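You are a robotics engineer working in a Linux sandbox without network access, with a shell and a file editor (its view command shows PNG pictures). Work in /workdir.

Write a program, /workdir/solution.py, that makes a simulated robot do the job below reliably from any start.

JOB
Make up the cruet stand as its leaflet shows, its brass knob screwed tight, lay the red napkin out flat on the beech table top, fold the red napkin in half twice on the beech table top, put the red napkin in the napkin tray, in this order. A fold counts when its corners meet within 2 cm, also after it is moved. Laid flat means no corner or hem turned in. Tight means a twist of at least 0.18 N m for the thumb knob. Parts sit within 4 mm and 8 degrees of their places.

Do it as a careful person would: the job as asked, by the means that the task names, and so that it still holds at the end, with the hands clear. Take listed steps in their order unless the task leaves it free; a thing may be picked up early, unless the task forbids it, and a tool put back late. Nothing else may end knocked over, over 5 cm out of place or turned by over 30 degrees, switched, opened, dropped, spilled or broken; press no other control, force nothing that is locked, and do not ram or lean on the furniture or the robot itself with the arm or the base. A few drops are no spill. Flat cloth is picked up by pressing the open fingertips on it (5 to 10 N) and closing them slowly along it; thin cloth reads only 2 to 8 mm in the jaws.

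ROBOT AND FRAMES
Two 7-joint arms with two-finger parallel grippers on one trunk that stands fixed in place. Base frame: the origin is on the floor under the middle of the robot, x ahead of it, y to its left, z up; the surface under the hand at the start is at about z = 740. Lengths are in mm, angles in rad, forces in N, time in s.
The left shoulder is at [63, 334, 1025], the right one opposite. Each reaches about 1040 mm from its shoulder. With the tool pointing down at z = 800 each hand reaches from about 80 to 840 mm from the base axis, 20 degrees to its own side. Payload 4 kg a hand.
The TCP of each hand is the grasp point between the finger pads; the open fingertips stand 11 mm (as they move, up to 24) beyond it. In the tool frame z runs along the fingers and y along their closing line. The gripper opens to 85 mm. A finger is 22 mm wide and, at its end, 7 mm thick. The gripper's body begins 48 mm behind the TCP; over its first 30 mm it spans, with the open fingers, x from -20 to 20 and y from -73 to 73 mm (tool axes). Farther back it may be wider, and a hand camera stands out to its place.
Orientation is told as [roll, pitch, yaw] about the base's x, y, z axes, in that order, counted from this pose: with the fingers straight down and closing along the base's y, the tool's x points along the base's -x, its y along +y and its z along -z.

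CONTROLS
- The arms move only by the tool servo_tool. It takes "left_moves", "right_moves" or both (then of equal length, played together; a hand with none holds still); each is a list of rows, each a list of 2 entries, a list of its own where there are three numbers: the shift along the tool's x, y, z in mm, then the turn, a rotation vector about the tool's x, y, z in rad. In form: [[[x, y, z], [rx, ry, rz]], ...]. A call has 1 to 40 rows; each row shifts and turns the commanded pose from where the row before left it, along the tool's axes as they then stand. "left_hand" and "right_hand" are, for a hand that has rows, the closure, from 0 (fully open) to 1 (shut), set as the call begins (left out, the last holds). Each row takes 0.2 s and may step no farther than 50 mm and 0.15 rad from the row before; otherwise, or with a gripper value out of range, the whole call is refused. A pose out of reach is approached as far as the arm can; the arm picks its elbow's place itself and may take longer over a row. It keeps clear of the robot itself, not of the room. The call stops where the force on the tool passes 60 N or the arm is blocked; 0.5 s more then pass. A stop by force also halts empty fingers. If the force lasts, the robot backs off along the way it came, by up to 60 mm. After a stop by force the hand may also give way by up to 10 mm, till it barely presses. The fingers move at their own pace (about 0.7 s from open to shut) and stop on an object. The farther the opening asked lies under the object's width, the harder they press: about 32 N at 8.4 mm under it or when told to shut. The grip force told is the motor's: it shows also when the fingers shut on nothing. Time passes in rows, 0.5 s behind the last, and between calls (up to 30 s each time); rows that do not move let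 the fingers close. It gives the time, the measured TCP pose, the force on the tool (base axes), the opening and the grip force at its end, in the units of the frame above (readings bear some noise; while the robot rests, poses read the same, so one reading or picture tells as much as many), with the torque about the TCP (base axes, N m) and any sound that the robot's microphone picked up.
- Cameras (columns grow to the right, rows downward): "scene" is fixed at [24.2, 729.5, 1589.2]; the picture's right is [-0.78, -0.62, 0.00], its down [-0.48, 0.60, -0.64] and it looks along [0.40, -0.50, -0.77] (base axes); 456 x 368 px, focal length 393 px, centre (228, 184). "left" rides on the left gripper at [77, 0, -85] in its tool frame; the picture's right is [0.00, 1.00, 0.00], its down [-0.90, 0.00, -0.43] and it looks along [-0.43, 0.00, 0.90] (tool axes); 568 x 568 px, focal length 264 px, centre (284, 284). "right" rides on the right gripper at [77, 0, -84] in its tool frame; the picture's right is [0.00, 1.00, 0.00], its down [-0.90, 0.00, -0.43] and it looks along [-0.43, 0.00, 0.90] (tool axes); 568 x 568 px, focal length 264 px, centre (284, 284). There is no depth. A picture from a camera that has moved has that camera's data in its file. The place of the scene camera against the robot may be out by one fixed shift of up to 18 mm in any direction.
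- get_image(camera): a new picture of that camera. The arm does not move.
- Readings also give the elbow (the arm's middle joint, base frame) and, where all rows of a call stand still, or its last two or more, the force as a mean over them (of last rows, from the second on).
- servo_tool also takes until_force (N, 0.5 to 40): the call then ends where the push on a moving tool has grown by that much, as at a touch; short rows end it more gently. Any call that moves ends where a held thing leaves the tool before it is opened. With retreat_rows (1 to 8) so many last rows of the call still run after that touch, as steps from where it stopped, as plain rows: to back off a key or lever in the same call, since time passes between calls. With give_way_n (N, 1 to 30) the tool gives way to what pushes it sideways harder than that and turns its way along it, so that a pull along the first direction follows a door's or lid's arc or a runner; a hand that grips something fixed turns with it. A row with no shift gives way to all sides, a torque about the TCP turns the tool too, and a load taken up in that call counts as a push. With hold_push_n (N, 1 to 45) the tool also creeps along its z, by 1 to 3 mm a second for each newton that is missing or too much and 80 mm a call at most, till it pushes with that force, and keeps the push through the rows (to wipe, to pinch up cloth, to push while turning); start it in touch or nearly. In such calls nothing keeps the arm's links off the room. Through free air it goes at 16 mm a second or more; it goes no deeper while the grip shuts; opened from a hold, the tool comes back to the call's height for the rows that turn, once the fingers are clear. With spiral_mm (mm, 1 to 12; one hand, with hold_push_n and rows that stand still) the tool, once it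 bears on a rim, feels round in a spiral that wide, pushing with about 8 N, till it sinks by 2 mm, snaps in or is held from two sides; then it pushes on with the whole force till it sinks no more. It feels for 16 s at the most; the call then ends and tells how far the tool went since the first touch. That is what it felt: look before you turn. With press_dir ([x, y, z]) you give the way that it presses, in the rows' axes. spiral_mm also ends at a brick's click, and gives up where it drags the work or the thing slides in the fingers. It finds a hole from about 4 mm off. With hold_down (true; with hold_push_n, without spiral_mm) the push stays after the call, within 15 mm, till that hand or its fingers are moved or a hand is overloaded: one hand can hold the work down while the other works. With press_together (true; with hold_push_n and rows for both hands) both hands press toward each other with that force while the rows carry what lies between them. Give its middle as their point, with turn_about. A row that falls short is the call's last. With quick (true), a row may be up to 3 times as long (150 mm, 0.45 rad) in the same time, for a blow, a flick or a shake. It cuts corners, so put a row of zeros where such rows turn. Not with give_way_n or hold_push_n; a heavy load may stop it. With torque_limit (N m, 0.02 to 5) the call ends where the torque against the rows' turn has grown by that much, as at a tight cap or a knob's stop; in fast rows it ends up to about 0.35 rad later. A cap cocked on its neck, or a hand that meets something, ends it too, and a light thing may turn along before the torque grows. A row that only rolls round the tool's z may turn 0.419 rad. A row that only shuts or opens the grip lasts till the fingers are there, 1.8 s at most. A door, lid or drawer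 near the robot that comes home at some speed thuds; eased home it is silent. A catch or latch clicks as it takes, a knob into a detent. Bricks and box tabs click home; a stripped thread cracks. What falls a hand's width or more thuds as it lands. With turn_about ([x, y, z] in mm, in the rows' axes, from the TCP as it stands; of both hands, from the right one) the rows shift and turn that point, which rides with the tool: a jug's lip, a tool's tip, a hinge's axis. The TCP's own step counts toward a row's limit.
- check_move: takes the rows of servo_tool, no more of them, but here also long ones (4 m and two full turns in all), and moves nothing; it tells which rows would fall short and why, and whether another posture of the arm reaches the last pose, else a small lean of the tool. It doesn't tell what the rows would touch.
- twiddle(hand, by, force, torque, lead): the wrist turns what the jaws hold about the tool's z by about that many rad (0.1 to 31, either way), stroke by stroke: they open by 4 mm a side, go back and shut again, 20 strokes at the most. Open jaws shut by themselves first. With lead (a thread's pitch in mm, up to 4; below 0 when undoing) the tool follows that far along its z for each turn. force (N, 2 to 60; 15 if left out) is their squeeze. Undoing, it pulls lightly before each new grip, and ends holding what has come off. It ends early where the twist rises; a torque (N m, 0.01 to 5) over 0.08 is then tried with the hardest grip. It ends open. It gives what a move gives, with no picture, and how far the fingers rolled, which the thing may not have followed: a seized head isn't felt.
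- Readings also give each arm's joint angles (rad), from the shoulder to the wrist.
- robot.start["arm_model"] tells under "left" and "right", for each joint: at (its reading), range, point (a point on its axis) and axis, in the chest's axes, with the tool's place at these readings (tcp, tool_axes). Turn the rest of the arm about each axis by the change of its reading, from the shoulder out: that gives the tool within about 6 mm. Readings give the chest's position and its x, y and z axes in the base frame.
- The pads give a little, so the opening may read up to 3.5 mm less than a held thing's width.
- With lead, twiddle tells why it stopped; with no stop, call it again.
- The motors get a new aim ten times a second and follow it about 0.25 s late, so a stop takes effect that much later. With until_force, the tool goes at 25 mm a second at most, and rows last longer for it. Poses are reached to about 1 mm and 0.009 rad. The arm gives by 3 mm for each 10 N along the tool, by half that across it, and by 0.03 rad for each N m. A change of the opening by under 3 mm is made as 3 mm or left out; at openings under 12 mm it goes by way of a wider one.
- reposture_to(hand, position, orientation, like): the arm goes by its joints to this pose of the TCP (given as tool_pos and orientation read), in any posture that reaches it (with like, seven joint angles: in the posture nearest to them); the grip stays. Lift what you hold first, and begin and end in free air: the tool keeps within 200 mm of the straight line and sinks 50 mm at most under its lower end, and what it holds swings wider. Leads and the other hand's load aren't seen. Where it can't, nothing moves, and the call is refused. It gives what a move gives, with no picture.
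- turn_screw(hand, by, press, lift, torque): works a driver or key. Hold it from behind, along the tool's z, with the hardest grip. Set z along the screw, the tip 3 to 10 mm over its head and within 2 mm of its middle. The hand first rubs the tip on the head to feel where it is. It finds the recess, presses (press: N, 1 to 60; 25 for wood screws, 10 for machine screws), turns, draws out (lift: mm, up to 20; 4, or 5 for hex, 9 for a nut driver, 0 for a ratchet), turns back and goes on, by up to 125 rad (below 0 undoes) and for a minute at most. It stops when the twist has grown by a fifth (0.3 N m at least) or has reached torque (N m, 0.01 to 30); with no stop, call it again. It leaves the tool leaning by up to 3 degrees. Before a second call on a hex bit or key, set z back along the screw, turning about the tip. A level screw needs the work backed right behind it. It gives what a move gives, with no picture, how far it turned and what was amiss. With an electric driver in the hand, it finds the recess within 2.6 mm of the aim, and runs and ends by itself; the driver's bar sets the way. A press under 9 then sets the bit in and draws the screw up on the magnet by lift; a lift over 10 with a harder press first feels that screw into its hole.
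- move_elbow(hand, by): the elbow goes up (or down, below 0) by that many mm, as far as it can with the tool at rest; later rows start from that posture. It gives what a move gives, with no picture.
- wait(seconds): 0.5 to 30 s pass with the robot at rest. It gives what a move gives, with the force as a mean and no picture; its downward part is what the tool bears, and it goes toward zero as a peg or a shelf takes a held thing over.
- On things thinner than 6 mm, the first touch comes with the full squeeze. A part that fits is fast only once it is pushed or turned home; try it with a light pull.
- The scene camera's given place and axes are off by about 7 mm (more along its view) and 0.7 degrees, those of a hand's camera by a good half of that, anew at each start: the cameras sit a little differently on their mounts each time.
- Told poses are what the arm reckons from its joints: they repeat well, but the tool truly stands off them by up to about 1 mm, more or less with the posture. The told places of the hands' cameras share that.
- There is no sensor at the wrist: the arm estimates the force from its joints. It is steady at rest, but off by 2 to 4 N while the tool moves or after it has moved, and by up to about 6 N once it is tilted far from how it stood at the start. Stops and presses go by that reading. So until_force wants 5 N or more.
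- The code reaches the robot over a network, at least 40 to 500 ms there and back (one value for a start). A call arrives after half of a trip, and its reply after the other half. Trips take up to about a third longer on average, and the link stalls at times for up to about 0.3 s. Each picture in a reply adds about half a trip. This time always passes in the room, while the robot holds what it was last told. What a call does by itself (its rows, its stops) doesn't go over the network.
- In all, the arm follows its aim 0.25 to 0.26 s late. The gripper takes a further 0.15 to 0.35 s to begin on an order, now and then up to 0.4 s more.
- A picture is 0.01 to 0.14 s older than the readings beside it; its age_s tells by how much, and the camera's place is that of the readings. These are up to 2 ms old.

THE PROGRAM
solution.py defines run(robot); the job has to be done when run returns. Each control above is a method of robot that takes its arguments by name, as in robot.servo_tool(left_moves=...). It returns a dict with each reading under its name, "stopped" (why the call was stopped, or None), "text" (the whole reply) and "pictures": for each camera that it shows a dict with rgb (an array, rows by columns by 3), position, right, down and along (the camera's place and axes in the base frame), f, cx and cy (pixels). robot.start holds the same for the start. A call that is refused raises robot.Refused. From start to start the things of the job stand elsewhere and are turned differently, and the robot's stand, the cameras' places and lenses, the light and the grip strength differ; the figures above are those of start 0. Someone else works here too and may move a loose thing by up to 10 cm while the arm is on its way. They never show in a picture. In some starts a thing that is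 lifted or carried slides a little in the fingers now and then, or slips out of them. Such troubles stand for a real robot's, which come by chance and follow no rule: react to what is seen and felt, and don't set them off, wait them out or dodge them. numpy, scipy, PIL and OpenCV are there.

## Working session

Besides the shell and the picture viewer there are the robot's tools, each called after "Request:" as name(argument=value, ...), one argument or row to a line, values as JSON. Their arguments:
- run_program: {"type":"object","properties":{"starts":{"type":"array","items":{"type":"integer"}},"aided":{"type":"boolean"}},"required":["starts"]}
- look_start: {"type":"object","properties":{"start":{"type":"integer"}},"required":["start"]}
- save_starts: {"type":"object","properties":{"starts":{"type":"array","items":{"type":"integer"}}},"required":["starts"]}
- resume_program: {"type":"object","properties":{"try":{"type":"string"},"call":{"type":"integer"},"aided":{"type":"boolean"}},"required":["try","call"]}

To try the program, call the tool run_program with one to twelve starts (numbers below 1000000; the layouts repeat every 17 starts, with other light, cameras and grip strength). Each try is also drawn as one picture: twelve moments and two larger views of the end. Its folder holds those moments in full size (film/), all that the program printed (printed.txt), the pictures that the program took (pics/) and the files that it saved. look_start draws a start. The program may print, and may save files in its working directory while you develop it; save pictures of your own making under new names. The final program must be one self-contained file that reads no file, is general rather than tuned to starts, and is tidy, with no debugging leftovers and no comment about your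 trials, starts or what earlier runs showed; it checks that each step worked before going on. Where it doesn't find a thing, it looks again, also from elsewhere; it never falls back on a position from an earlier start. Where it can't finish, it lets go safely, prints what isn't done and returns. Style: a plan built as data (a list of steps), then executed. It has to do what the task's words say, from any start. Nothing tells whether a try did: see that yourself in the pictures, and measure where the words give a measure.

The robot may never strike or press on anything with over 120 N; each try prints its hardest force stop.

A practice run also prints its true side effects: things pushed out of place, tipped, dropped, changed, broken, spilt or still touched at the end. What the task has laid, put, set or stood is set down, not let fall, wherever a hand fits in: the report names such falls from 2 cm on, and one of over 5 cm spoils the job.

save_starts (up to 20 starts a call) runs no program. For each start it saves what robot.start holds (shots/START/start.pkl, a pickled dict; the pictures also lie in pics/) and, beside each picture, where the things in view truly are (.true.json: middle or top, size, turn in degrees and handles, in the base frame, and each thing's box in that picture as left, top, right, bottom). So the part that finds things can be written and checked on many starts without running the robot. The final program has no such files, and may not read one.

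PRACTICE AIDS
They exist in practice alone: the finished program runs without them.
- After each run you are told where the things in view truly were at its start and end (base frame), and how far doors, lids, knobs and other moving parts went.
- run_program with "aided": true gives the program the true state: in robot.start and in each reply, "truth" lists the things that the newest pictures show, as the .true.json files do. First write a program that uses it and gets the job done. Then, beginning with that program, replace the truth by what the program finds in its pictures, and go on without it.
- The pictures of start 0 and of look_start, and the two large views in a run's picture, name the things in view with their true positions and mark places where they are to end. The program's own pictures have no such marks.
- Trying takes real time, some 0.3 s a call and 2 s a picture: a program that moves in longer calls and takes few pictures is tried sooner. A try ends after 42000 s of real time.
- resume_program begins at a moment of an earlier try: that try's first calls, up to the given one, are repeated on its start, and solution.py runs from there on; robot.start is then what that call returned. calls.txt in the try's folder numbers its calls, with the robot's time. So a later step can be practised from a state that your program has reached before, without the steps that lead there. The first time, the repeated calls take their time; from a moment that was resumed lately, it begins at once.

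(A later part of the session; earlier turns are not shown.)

```bash
cd /workdir; cat src/g_hands.py src/y_plan.py; cat exp/o4.py exp/o0.py exp/loop.py exp/dv2.py src/z_dev.py mk.sh
```

```text
# ---------------------------------------------------------------- handling cloth

SIDES = {"left": 1, "right": -1}
AHEAD, LEFTWARD = np.eye(3)[:2]


def tips_at(point, axes, opening=0.0):
    """The pose that puts the fingertips at a point."""
    return np.asarray(point, float) - axes[:, 2] * tip_reach(opening), axes


def stance(anchors, outward, axes, inner, outer, height=0.0, tilt=0.0):
    """Poses and opening that put the pads so far outward of {hand: anchor}, the outer finger raised by a tilt."""
    opening, lean = outer - inner, turn(across(outward) * -tilt)
    offset = outward * (inner + opening / 2 * np.cos(tilt)) + UP * (height + (opening / 2 + 7) * abs(np.sin(tilt)))
    return {h: tips_at(point + offset, lean @ axes[h], opening) for h, point in anchors.items()}, opening


def crosswise(points, way):
    """The direction from the right hand's point to the left one's, and the one square to it that is nearest to `way`."""
    line = unit(at(points["left"] - points["right"], 0))
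    return line, across(line) * np.sign(across(line) @ way)


def facing(line, turns):
    """Tool axes for both hands on a line from the right one to the left, each with its own yaw and lean along it."""
    return {hand: down(bearing(line) + yaw, lean, bearing(line)) for hand, (yaw, lean) in zip(HANDS, turns)}


ALONG = (np.pi / 2, 0), (np.pi / 2, 0)
WRISTS_APART = (np.pi, -0.07), (0, 0.12)


class ClothHands:
    """The ways in which the fingers take, carry and let go of cloth."""

    def __init__(self, place):
        self.place, self.body = place, place.body
        self.holding = ()

    def tips(self, hand):
        position, axes = self.body.pose(hand)
        return position + axes[:, 2] * tip_reach(self.body.width(hand))

    def reaching(self, hand, point, axes, opening=0.0):
        """The pose with the fingertips at a point, leaned as far as it takes to reach there."""
        axes = self.body.leaning(hand, tips_at(point, axes, opening)[0], axes, 0.985)
        return tips_at(point, axes, opening)

    def level_axes(self, hand, point, closing):
        """Tool axes that close along a level direction, leaned about it as far as it takes to reach a point."""
        arm = self.body.arms[hand]
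        outward = across(closing) * np.sign(across(closing) @ (point - arm.shoulder))
        leaned = [down(bearing(outward), lean) for lean in np.arange(0, 0.8, 0.04)]
        return next((axes for axes in leaned if arm.stretch(*tips_at(point + 50 * UP, axes)) < 0.98), leaned[-1])

    def empty(self, hands):
        return [hand for hand in hands if self.body.width(hand) < 0.2]

    def check_hold(self):
        for hand in self.empty(self.holding):
            raise Failed(f"the napkin is not in the {hand} hand")

    def lead(self, points, axes, step=20.0, **options):
        """Move the shut fingertips of one hand or both straight to {hand: point}, keeping hold of the cloth."""
        poses = {h: self.reaching(h, p, axes[h]) for h, p in points.items()}
        for _ in range(2):
            touched = self.body.move(poses, step, **options)
            self.check_hold()
            if touched or not self.body.now["stopped"]:
                break
        return touched

    def carry(self, middle, line, span, height, step=20.0, turns=ALONG, lean=np.zeros(3), **options):
        """Bring both hands onto a line, so high above the table."""
        points = {hand: at(middle + sign * span / 2 * line, TABLE + height) for hand, sign in SIDES.items()}
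        return self.lead(points, {h: turn(lean) @ axes for h, axes in facing(line, turns).items()}, step, **options)

    def tauten(self, middle, height, widest):
        """Draw the hands apart till the cloth between them is straight, and tell their distance."""
        span = 0.0
        for _ in range(3):
            touched = self.carry(middle, LEFTWARD, widest, height, 10, until_force=5)
            before, span = span, apart(*map(self.tips, HANDS))
            if not touched or span - before < 15:
                break
        DEV(self, f"taut{span:.0f}", 2)
        return span - 8

    def hover(self, poses, opening):
        """Bring the hands, from their own sides, over some poses, and tell what they see from there."""
        middle = np.mean([p for p, _ in poses.values()], 0)
        for hand, (position, axes) in sorted(poses.items(), reverse=True):
            self.place.travel(hand, at(position + 50 * unit(position - middle), CLEAR), axes, opening=opening)
        self.assume({h: self.reaching(h, at(p, TABLE + 70), r) for h, (p, r) in poses.items()}, opening)
        return {hand: self.place.look(hand) for hand in poses}

    def descend(self, poses, opening):
        self.assume(poses, opening, 30)
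        for hand, pose in poses.items():
            self.body.settle(hand, *pose, 1.0)

    def assume(self, poses, opening, step=45.0):
        self.body.move(poses, step, opening=dict.fromkeys(poses, opening))

    def bear(self, stances, force):
        """Press down on the cloth in the first stance, and keep pressing while the fingers go through the others."""
        body = self.body
        for (last, _), (poses, opening) in zip([stances[0], *stances], stances):
            rows = 7 if poses is last else 3
            body.play({h: [(at(p, body.aim[h][0][2] + min(p[2] - last[h][0][2], 0)), r)] * rows for h, (p, r) in poses.items()},
                      dict.fromkeys(poses, opening), hold_push_n=force)
            body.aim.update({hand: body.pose(hand) for hand in poses})
            DEV(self, f"w{opening:.0f}", 3)

    def squeeze(self, hands, **options):
        """Fingers that met thin cloth may rest on it lightly: ease them and shut again till they press."""
        body = self.body
        for _ in range(3):
            light = {h: body.width(h) + 2.5 for h in hands if body.now[h + "_grip_force"] < 16 and not self.empty([h])}
            for openings in (light, dict.fromkeys(light, 0)) if light else ():
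                body.play({hand: [body.aim[hand]] for hand in light}, openings, **options)

    def pinch(self, cloth, points, closing, axes, opening=48):
        """Gather the cloth at {hand: point} between the fingertips; a hand that misses tries again farther in."""
        poses, _ = stance({h: p + 8 * UP for h, p in points.items()}, closing, axes, -opening / 2, opening / 2)
        views = self.hover(poses, opening)
        poses = {h: (p + cloth.shift_in(views[h], p), r) for h, (p, r) in poses.items()}
        self.descend(poses, opening)
        self.holding = tuple(points)
        for force in (6.5, 8, 10):
            self.bear([(poses, opening), (poses, 0)], force)
            self.squeeze(poses)
            poses = {h: (p + 7 * unit(at(cloth.middle - p, 0)), r) for h, (p, r) in poses.items() if self.empty([h])}
            if not poses:
                return
            log(">>   missed", *poses)
            self.rise(poses, 14)
            self.assume({h: (p + 6 * UP, r) for h, (p, r) in poses.items()}, opening)
            self.assume(poses, opening)
        raise Failed("the fingers do not get hold of the napkin")

    def set_down(self, middle, way, span):
        """Land two pinched corners moving inward, so that their tips trail out, and let go."""
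        line = across(way) * np.sign(across(way)[1])
        for beyond, height, wider in ((12, 28, 4), (5, 18, -14), (0, 9, -30)):
            self.carry(middle + beyond * way, line, span + wider, height, 6)
        self.unpinch(line, 14)

    def unpinch(self, line, slack=0):
        """Press two pinched corners on the table, take up the slack and open outward, which draws their ridges flat."""
        poses, self.holding = dict(self.body.aim), ()
        DEV(self, "laid", 2)
        self.bear([({h: (p + SIDES[h] * (out + opening / 2) * line, r) for h, (p, r) in poses.items()}, opening)
                   for out, opening in dict.fromkeys(((0, 0), (slack, 0), (slack, 18), (slack, 36), (slack, 52)))], 6)
        DEV(self, "unpinched", 2)
        self.rise(poses)

    def rise(self, hands, by=70):
        self.body.move({h: self.reaching(h, self.tips(h) + by * UP, self.body.aim[h][1], self.body.width(h)) for h in hands})

    def scoop(self, cloth, edges, outward, axes, cells, force, drop):
        """Take all layers at {hand: point of an edge}: one finger pins them on the stripe that lies so many cells in,
        and the other, set lower by a drop, pushes the edge up to it."""
        body, pins, widest = self.body, {}, 0
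        for hand, view in self.hover(*stance(edges, outward, axes, -cells * CELL - 6, 8)).items():
            edge = edges[hand] + cloth.shift_in(view, edges[hand])
            stripe = Cloth([view], edge, 110).on_stripe(edge - cells * CELL * outward, across(outward), 16)
            bite = max(apart(stripe, edge), cells * CELL) + 3.5
            pins[hand], widest = at(edge - bite * outward, TABLE + 5 * cells + 1), max(widest, bite + 6)
            log(">>   bite", round(apart(stripe, edge)))
        stances = [stance(pins, outward, axes, 0, w, tilt=-drop / (w + 7)) for w in np.linspace(widest, 16, 2 * cells)]
        self.descend(*stances[0])
        self.bear(stances, force)
        heights = {hand: body.pose(hand)[0][2] + 4.5 for hand in edges}
        for _ in range(4):
            lacking = {hand: height - body.pose(hand)[0][2] for hand, height in heights.items()}
            if max(map(abs, lacking.values())) > 0.7:
                body.move({hand: (body.aim[hand][0] + by * UP, None) for hand, by in lacking.items()})
        body.move({h: (body.aim[h][0] - 6.5 * outward, None) for h in edges}, 1.5, opening=dict.fromkeys(edges, 0))
        self.squeeze(edges)
        self.holding = tuple(edges)
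        self.check_hold()
        DEV(self, "scooped")

    def release(self, ahead):
        """Open the fingers without pushing on the cloth behind them, and rise."""
        hands, self.holding = self.holding, ()
        self.assume(*stance({h: self.tips(h) for h in hands}, ahead, {h: self.body.aim[h][1] for h in hands}, -6, 34))
        self.rise(hands, 80)

    def slip_out(self, ahead, upright, level):
        """Open the upper fingers of leaning hands, draw the lower ones from under the cloth, and brush its edge down."""
        held, axes = {h: self.tips(h) for h in self.holding}, {h: self.body.aim[h][1] for h in self.holding}
        upper, self.holding = {h: r[:, 1] * np.sign(r[2, 1]) for h, r in axes.items()}, ()
        for opening, by in ((12, 0), (26, 0), (26, 8)):
            self.assume({h: tips_at(held[h] + upper[h] * opening / 2 + by * ahead, axes[h], opening) for h in held},
                        opening, 5 if by else 45)
        DEV(self, "opened", 2)
        for inner, height in ((-12, 8), (0, 6), (20, 4), (42, 2)):
            poses, _ = stance({h: at(p, level) for h, p in held.items()}, ahead, upright, inner, inner + 50, height)
            self.assume(poses, 50, 5)
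            DEV(self, f"brush{inner}", 3)
        self.bear([(poses, 50)], 8)
        self.rise(poses)

    def pat(self, hand, points, axes):
        """Press shut fingertips on the cloth at some points."""
        self.place.travel(hand, at(points[0], CLEAR), axes, opening=0)
        for point in points:
            self.body.move({hand: self.reaching(hand, point + 38 * UP, axes)})
            pose = self.reaching(hand, point + 11 * UP, axes)
            self.body.move({hand: pose}, 14)
            self.bear([({hand: pose}, 0)], 6)
            self.rise([hand], 40)

    def part(self):
        """Raise both hands off the cloth and draw each to its own side."""
        body = self.body
        here = {hand: body.aim[hand][0] for hand in HANDS}
        if apart(*here.values()) < 330:
            away = unit(at(here["left"] - here["right"], 0))
            for rise, spread in ((CLEAR + 20, 20 * away), (CLEAR + 60, 40 * away + [0, 110, 0])):
                goals = {h: at(here[h] + s * spread, max(here[h][2], rise)) for h, s in SIDES.items()}
                body.move({h: (p, body.leaning(h, p, body.aim[h][1], 0.985)) for h, p in goals.items()})


# ---------------------------------------------------------------- the plan

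Step = collections.namedtuple("Step", "name action let_go back", defaults=[0])
TRIES = 5


def make_plan(cruet, napkin):
    """The steps in their order, each with its way to free the hands and how many steps to go back after a failure."""
    def fitting(shape):
        return functools.partial(cruet.fit, shape)

    def checking(length, width):
        return functools.partial(napkin.check_shape, length, width)

    return [Step("find the cruet stand and its parts", cruet.survey, cruet.let_go),
            Step("put the post over the rod", fitting(POST), cruet.let_go),
            Step("start the knob on the thread", cruet.start_knob, cruet.let_go),
            Step("screw the knob down", cruet.tighten_knob, cruet.let_go),
            Step("bring the wells within reach", cruet.bring_stand_in_reach, cruet.let_go),
            *(Step(f"put the {shape.name} in its well", fitting(shape), cruet.let_go) for shape in BOTTLES),
            Step("make room on the beech top", cruet.clear_stand_away, cruet.let_go),
            Step("make sure the knob is tight", cruet.tighten_knob, cruet.let_go),
            Step("check the cruet stand", cruet.check, cruet.let_go),
            Step("find the tray and the basket", napkin.survey, napkin.let_go),
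            Step("lay the napkin out flat", napkin.lay_flat, napkin.let_go),
            Step("fold the napkin in half", napkin.fold_once, napkin.let_go, back=1),
            Step("check the first fold", checking(SIDE, HALF), napkin.let_go, back=2),
            Step("fold the napkin in half again", napkin.fold_twice, napkin.let_go, back=1),
            Step("check the second fold", checking(HALF, HALF), napkin.let_go, back=4),
            Step("put the napkin in the tray", napkin.stow, napkin.let_go, back=1),
            Step("check the napkin in the tray", napkin.check_tray, napkin.let_go, back=6)]


def carry_out(step):
    """Do a step and tell whether it worked; if it did not, the hands are freed."""
    try:
        log("== STEP", step.name, _n[0])
        step.action()
        return True
    except Failed as trouble:
        print(f"Trouble with '{step.name}': {trouble}")
        log("!! FAILED", step.name, _n[0], trouble)
    try:
        step.let_go()
    except Failed as trouble:
        print(f"Trouble while letting go: {trouble}")
        log("!! LETGO", trouble)
    return False


def execute(plan, index=0):
    failures = collections.Counter()
    while index < len(plan):
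        step = plan[index]
        if carry_out(step):
            index += 1
            continue
        failures[step.name] += 1
        if failures[step.name] >= TRIES:
            print("Not done:", "; ".join(left.name for left in plan[index:]))
            return
        index -= step.back
    print("All steps are done.")


def run(robot):
    place = Workplace(robot)
    cruet = Cruet(place)
    execute(make_plan(cruet, Napkin(place, cruet)))
V=variant(eval(open('/workdir/vars.txt').read()))
_D=DEV
def DEV(o,tag,*a):
    if tag in('scooped','down','opened','brush0','brush42'): both(o.body,'r_'+tag)
    else: _D(o,tag,*a)
def run(robot):
    nk,b=begin(robot)
    nk.check_shape(SIDE,HALF); nk.fold_twice(**V); nk.check_shape(HALF,HALF)
# common part of fold-2 experiments on run 143's strips
VERB[0]=2
ST=int(_os.getcwd().split('start')[-1]) if 'start' in _os.getcwd() else 0
def begin(robot):
    log('>> began',_time.strftime('%H:%M:%S'),_os.getcwd())
    return resumed(robot,f'143_start{ST}')
def both(b,name):
    ims=[pic(b,h)['rgb'][190:400,130:440] for h in HANDS]; save(np.ascontiguousarray(np.hstack(ims)),name)
    log(f'>>   {name:8s} #{_n[0]}',*brief(corners(b)))
def zoom(b,name,hands=('left',)):
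    ims=[cv2.resize(pic(b,h)['rgb'][250:400,209:359],(300,300),interpolation=cv2.INTER_CUBIC) for h in hands]
    save(np.clip(np.hstack(ims).astype(np.float32)**0.8*3.6,0,255).astype(np.uint8),name)
    log(f'>>   {name:8s} #{_n[0]}',*brief(corners(b)),[b.width(h) for h in HANDS])
VERB[0]=2
DEVCAMS.update(scooped='lr')
T0=_time.time(); CAP=62*60
_lg=Body.call
def _capped(self,control,**a):
    if _time.time()-T0>CAP: log('!! TIME CAP'); raise SystemExit
    return _lg(self,control,**a)
Body.call=_capped
TRIES=3
def pairs(C):
    return min(max(np.linalg.norm(C[a]-C[b]),np.linalg.norm(C[c]-C[d])) for a,b,c,d in ((0,1,3,2),(0,3,1,2)))
def attempt(nk,name,f):
    ok=carry_out(Step(name,f,nk.let_go)); log(f'>> == {name}: {ok} call {_n[0]} real {(_time.time()-T0)/60:.0f} min'); return ok
def closeups(nk,tag,top=True):
    TAG[0]=tag
    for h in HANDS: nk.place.look(h)
    TAG[0]=''
def packet_views(nk,tag):
    cl=nk.cloth; c=cl.corner(LEFTWARD,AHEAD); TAG[0]=tag
    nk.place.view_from('right',at(cl.middle+[20,0,0],900),TOOL_DOWN); TAG[0]=''
def rounds(nk):
    b=nk.body
    while True:
        if not attempt(nk,'flat',nk.lay_flat): continue
        if not attempt(nk,'fold1',lambda:(nk.fold_once(),closeups(nk,'strip'))): continue
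        attempt(nk,'check1',lambda:nk.check_shape(SIDE,HALF)); g=pairs(corners(b)); log('>> RESULT1',round(g))
        if g>22: continue
        if not attempt(nk,'fold2',lambda:(nk.fold_twice(),closeups(nk,'packet'))): continue
        attempt(nk,'check2',lambda:(nk.check_shape(HALF,HALF),packet_views(nk,'packet_top'))); g=spread(corners(b)); log('>> RESULT2',g)
        if g>32: continue
        attempt(nk,'pat',lambda:(nk.smooth_corners(),nk.check_shape(HALF,HALF))); log('>> RESULT2b',spread(corners(b)))
        if not attempt(nk,'stow',nk.stow): continue
        attempt(nk,'check3',lambda:(nk.check_tray(),packet_views(nk,'tray_top'))); log('>> RESULT3',spread(corners(b)))
        attempt(nk,'pat',lambda:(nk.smooth_corners(),nk.check_tray())); log('>> RESULT3b',spread(corners(b)))
        nk.place.withdraw('right')
def run(robot):
    place=Workplace(robot); cruet=Cruet(place); nk=Napkin(place,cruet); plan=make_plan(cruet,nk)
    execute(plan[:[s.name for s in plan].index('lay the napkin out flat')]); log(f'>> == cruet done {len(cruet.fitted)} real {(_time.time()-T0)/60:.0f} min')
    if nk.spot is not None: rounds(nk)
# dev hooks for the integrated program
VERB=[1]
KN2={}
def nap(b):
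    t=thing(b,'red napkin')
    if t: KN2['n']=t
    return KN2.get('n')
def corners(b): return np.array(nap(b)['own_corners'])
_s=[0]
def save(im,name):
    _s[0]+=1; cv2.imwrite(f's{_s[0]:02d}_{name}.png',im[:,:,::-1])
def snap(b,name,cam='scene',c=(520,60)):
    p=pic(b,cam); im=p['rgb']
    if cam=='scene':
        v=at(c,830)-p['position']; u=int(p['cx']+p['f']*(v@p['right'])/(v@p['along'])); w=int(p['cy']+p['f']*(v@p['down'])/(v@p['along']))
        im=cv2.resize(cv2.copyMakeBorder(im,130,130,130,130,0)[w:w+260,u:u+260],(520,520),interpolation=cv2.INTER_CUBIC)
    save(im,name)
_vinit=View.__init__
def _v2(self,picture,*a): _vinit(self,picture,*a); self.rgb=np.ascontiguousarray(picture['rgb'])
View.__init__=_v2
def spread(C): return int(max(np.linalg.norm(p-q) for p in C for q in C))
def brief(C):
    I=lambda v:np.round(v).astype(int).tolist()
    if spread(C)<75:
        o=np.argsort(C[:,2]); H=C*[1,1,0]
        return 'order',''.join(map(str,o)),I(C[o[0]]),I(C[o[1:]]-C[o[0]]),'SPREAD',spread(C),spread(H)
    for a,b,c,d in ((0,1,3,2),(0,3,1,2)):
        if max(np.linalg.norm(C[a]-C[b]),np.linalg.norm(C[c]-C[d]))<75:
            out=[]
            for i,j in sorted(((a,b),(c,d)),key=lambda p:-C[p[0]][1]):
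                if C[i][2]>C[j][2]: i,j=j,i
                out+=[f'{i}{j}',I(C[i]),I(C[j]-C[i])]
            return out
    return (I(C),)
def shot(nk,cl,name,marks=(),half=260,c=None):
    b=nk.body; c=nk.spot+[30,0,0] if c is None else c; g=(np.arange(400)-199.5)*half/200
    P=mesh(c[0]-g,c[1]-g,cl.level); im=np.zeros((400,400,3),np.uint8)
    for v in cl.views[::-1]:
        px=v.project(P).astype(np.float32); m=v.sees(P)>0.5
        im[m]=cv2.remap(v.rgb,px[...,0],px[...,1],cv2.INTER_CUBIC)[m]
    uv=lambda k:(int(200+(c[1]-k[1])*200/half),int(200+(c[0]-k[0])*200/half))
    C=corners(b); pk=cl.peaks()
    for i,k in enumerate(C): cv2.circle(im,uv(k),2,(0,255,255),-1); cv2.putText(im,str(i),(uv(k)[0]+4,uv(k)[1]-4),0,.45,(0,255,255),1)
    for k in marks: cv2.drawMarker(im,uv(k),(0,255,0),cv2.MARKER_CROSS,12,2)
    for p in pk: cv2.putText(im,f'{p.likeness*10:.0f}',uv(p.point-18*p.inward),0,.5,(255,255,255),2)
    cv2.putText(im,f"{_os.path.basename(_os.getcwd())[-8:]} #{_n[0]} {nap(b)['lies_open']} a{cl.area/SIDE**2:.2f}",(4,392),0,.55,(0,255,0),2)
    save(im,name); log(f'>> {name} call',_n[0],'t',b.now['time_s'],'open',nap(b)['lies_open'],'area',round(cl.area/SIDE**2,3),*brief(C))
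def keep(nk):
    w,c=nk.place,nk.cruet
    _pickle.dump(dict(eyes={h:(e.mount,e.beech) for h,e in w.eyes.items()},table=dict(w.table.__dict__),stand=(c.stand.middle,c.stand.angle,c.stand.tints),board=c.board,
       boxes=[(x.middle,x.angle) for x in (nk.tray,nk.basket)],spot=nk.spot),open('state.pkl','wb'))
DEVCAMS={}
def DEV(o,tag,level=1,cloth=None,points=None):
    if cloth is not None:
        keep(o); return shot(o,cloth,tag,list((points or {}).values()),*((130,cloth.middle) if cloth.area<0.33*SIDE**2 and tag!='look' else ()))
    if not hasattr(o,'body'): return log('>>  ',tag)
    b=o.body
    if level>VERB[0] and tag not in DEVCAMS: return log('>>  ',tag) if level<3 else None
    for h in DEVCAMS.get(tag,''): snap(b,tag+h,{'l':'left','r':'right','s':'scene'}[h])
    if not DEVCAMS.get(tag): pic(b,'scene')
    C=corners(b); hs=getattr(o,'hands',o)
    log(f'>>   {tag:8s} #{_n[0]}',*brief(C),'tips',[(hs.tips(h).round().astype(int).tolist(),b.width(h)) for h in HANDS])
def resumed(robot,run):
    import glob
    w=Workplace(robot); st=_pickle.load(open(glob.glob(f'/workdir/runs/{run}*/state.pkl')[0],'rb'))
    for h,(m,be) in st['eyes'].items(): w.eyes[h].mount,w.eyes[h].beech=m,be
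    w.table=Table.__new__(Table); w.table.__dict__.update(st['table'])
    c=Cruet(w); c.stand=Stand(*st['stand']); c.board=st['board']; c.fitted=list(SHAPES)
    nk=Napkin(w,c); w.body.heeds_losses=False
    if 'boxes' in st: nk.tray,nk.basket=[Box(k,*a) for k,a in zip((TRAY,BASKET),st['boxes'])]; nk.spot=st['spot']
    return nk,w.body
def oblique(nk,name,p,frm,h='right',dist=150,lean=0.8):
    """view of point p from the side `frm` (bearing)"""
    b=nk.body; R=down(frm,-lean); cam=at(p+dist*heading(frm),TABLE+135); pos=cam-R@np.array([77,0,-85.])
    nk.place.travel(h,pos,down(frm),opening=85); b.go(h,at(pos,pos[2]+30),R); v=nk.place.look(h); u=v.project(at(p,748)).astype(int)
    im=cv2.copyMakeBorder(v.rgb,100,100,100,100,0)[u[1]+20:u[1]+180,u[0]+20:u[0]+180]; save(cv2.resize(im,(400,400),interpolation=cv2.INTER_CUBIC),name)
    b.go(h,at(pos,900),down(frm))

# ---- development aids
import time as _time, json as _json, pickle as _pickle, os as _os
_call=Body.call
_n=[0]
def log(*a):
    with open('log.txt','a') as f: _print(*a,file=f)
import builtins as _b
_print=_b.print
def _logged(self,control,**a):
    t=_time.time(); r=_call(self,control,**a); _n[0]+=1
    hs=[h for h in HANDS if h+'_moves' in a or a.get('hand')==h]
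    if control=='get_image':
        if SAVE_PICS:
            c=dict(r['pictures'][a['camera']]); c['png']=cv2.imencode('.jpg',c.pop('rgb'),[cv2.IMWRITE_JPEG_QUALITY,93,cv2.IMWRITE_JPEG_SAMPLING_FACTOR,cv2.IMWRITE_JPEG_SAMPLING_FACTOR_444])[1]
            with open('data.pkl','ab') as f: _pickle.dump(dict(n=_n[0],cam=a['camera'],pic=c,truth=r.get('truth'),tag=TAG[0],now={k:v for k,v in self.now.items() if k.startswith(('left_','right_'))}),f)
        n=[t for t in (r.get('truth') or []) if t['name']=='red napkin']
        if DEV_LOG: log(f'#{_n[0]}   pic',a['camera'],*([n[0].get('own_corners'),n[0].get('lies_open')] if n else []))
        return r
    extra={k:str(v)[:150] for k,v in r.items() if not k.startswith(('left_','right_','chest','left joints','right joints','stopped')) and k not in('text','truth','pictures','time_s')}
    if DEV_LOG and 'time_s' in r: log(f"#{_n[0]} {r['time_s']} {control[:5]}",*[f"{h[0].upper()}{len(a.get(h+'_moves',[]))} {np.round(r[h+'_tool_pos'],1).tolist()} {np.round(r[h+'_orientation'],2).tolist()} q{np.round(r[h+'_joint angles'][3:],1).tolist()} F{np.round(r[h+'_wrist_force']).astype(int).tolist()} w{r[h+'_grip_width']} g{r[h+'_grip_force']}" for h in hs],(r['stopped'] or '')[:75],f'[{_time.time()-t:.0f}s]',extra or '')
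    return r
DEV_LOG=True
SAVE_PICS=True
TAG=['']
Body.call=_logged
_init=Body.__init__
def _init2(self,robot):
    if 'arm_model' not in robot.start:
        robot.start['arm_model']=_pickle.load(open('/workdir/shots/0/start.pkl','rb'))['arm_model']
    if 'left_tool_pos' not in robot.start: robot.start.update(robot.wait(seconds=0.5))
    _init(self,robot)
Body.__init__=_init2
def thing(b,name):
    for t in b.now.get('truth') or []:
        if t['name']==name and 'centre' in t: return t
def pic(b,c): return b.call('get_image',camera=c)['pictures'][c]
def DEV(*a): pass
#!/bin/bash
cd /workdir; (cat src/[a-y]_*.py src/z_dev.py; echo "S=${S:-0}"; cat "$@") > solution.py; python3 -m py_compile solution.py
```

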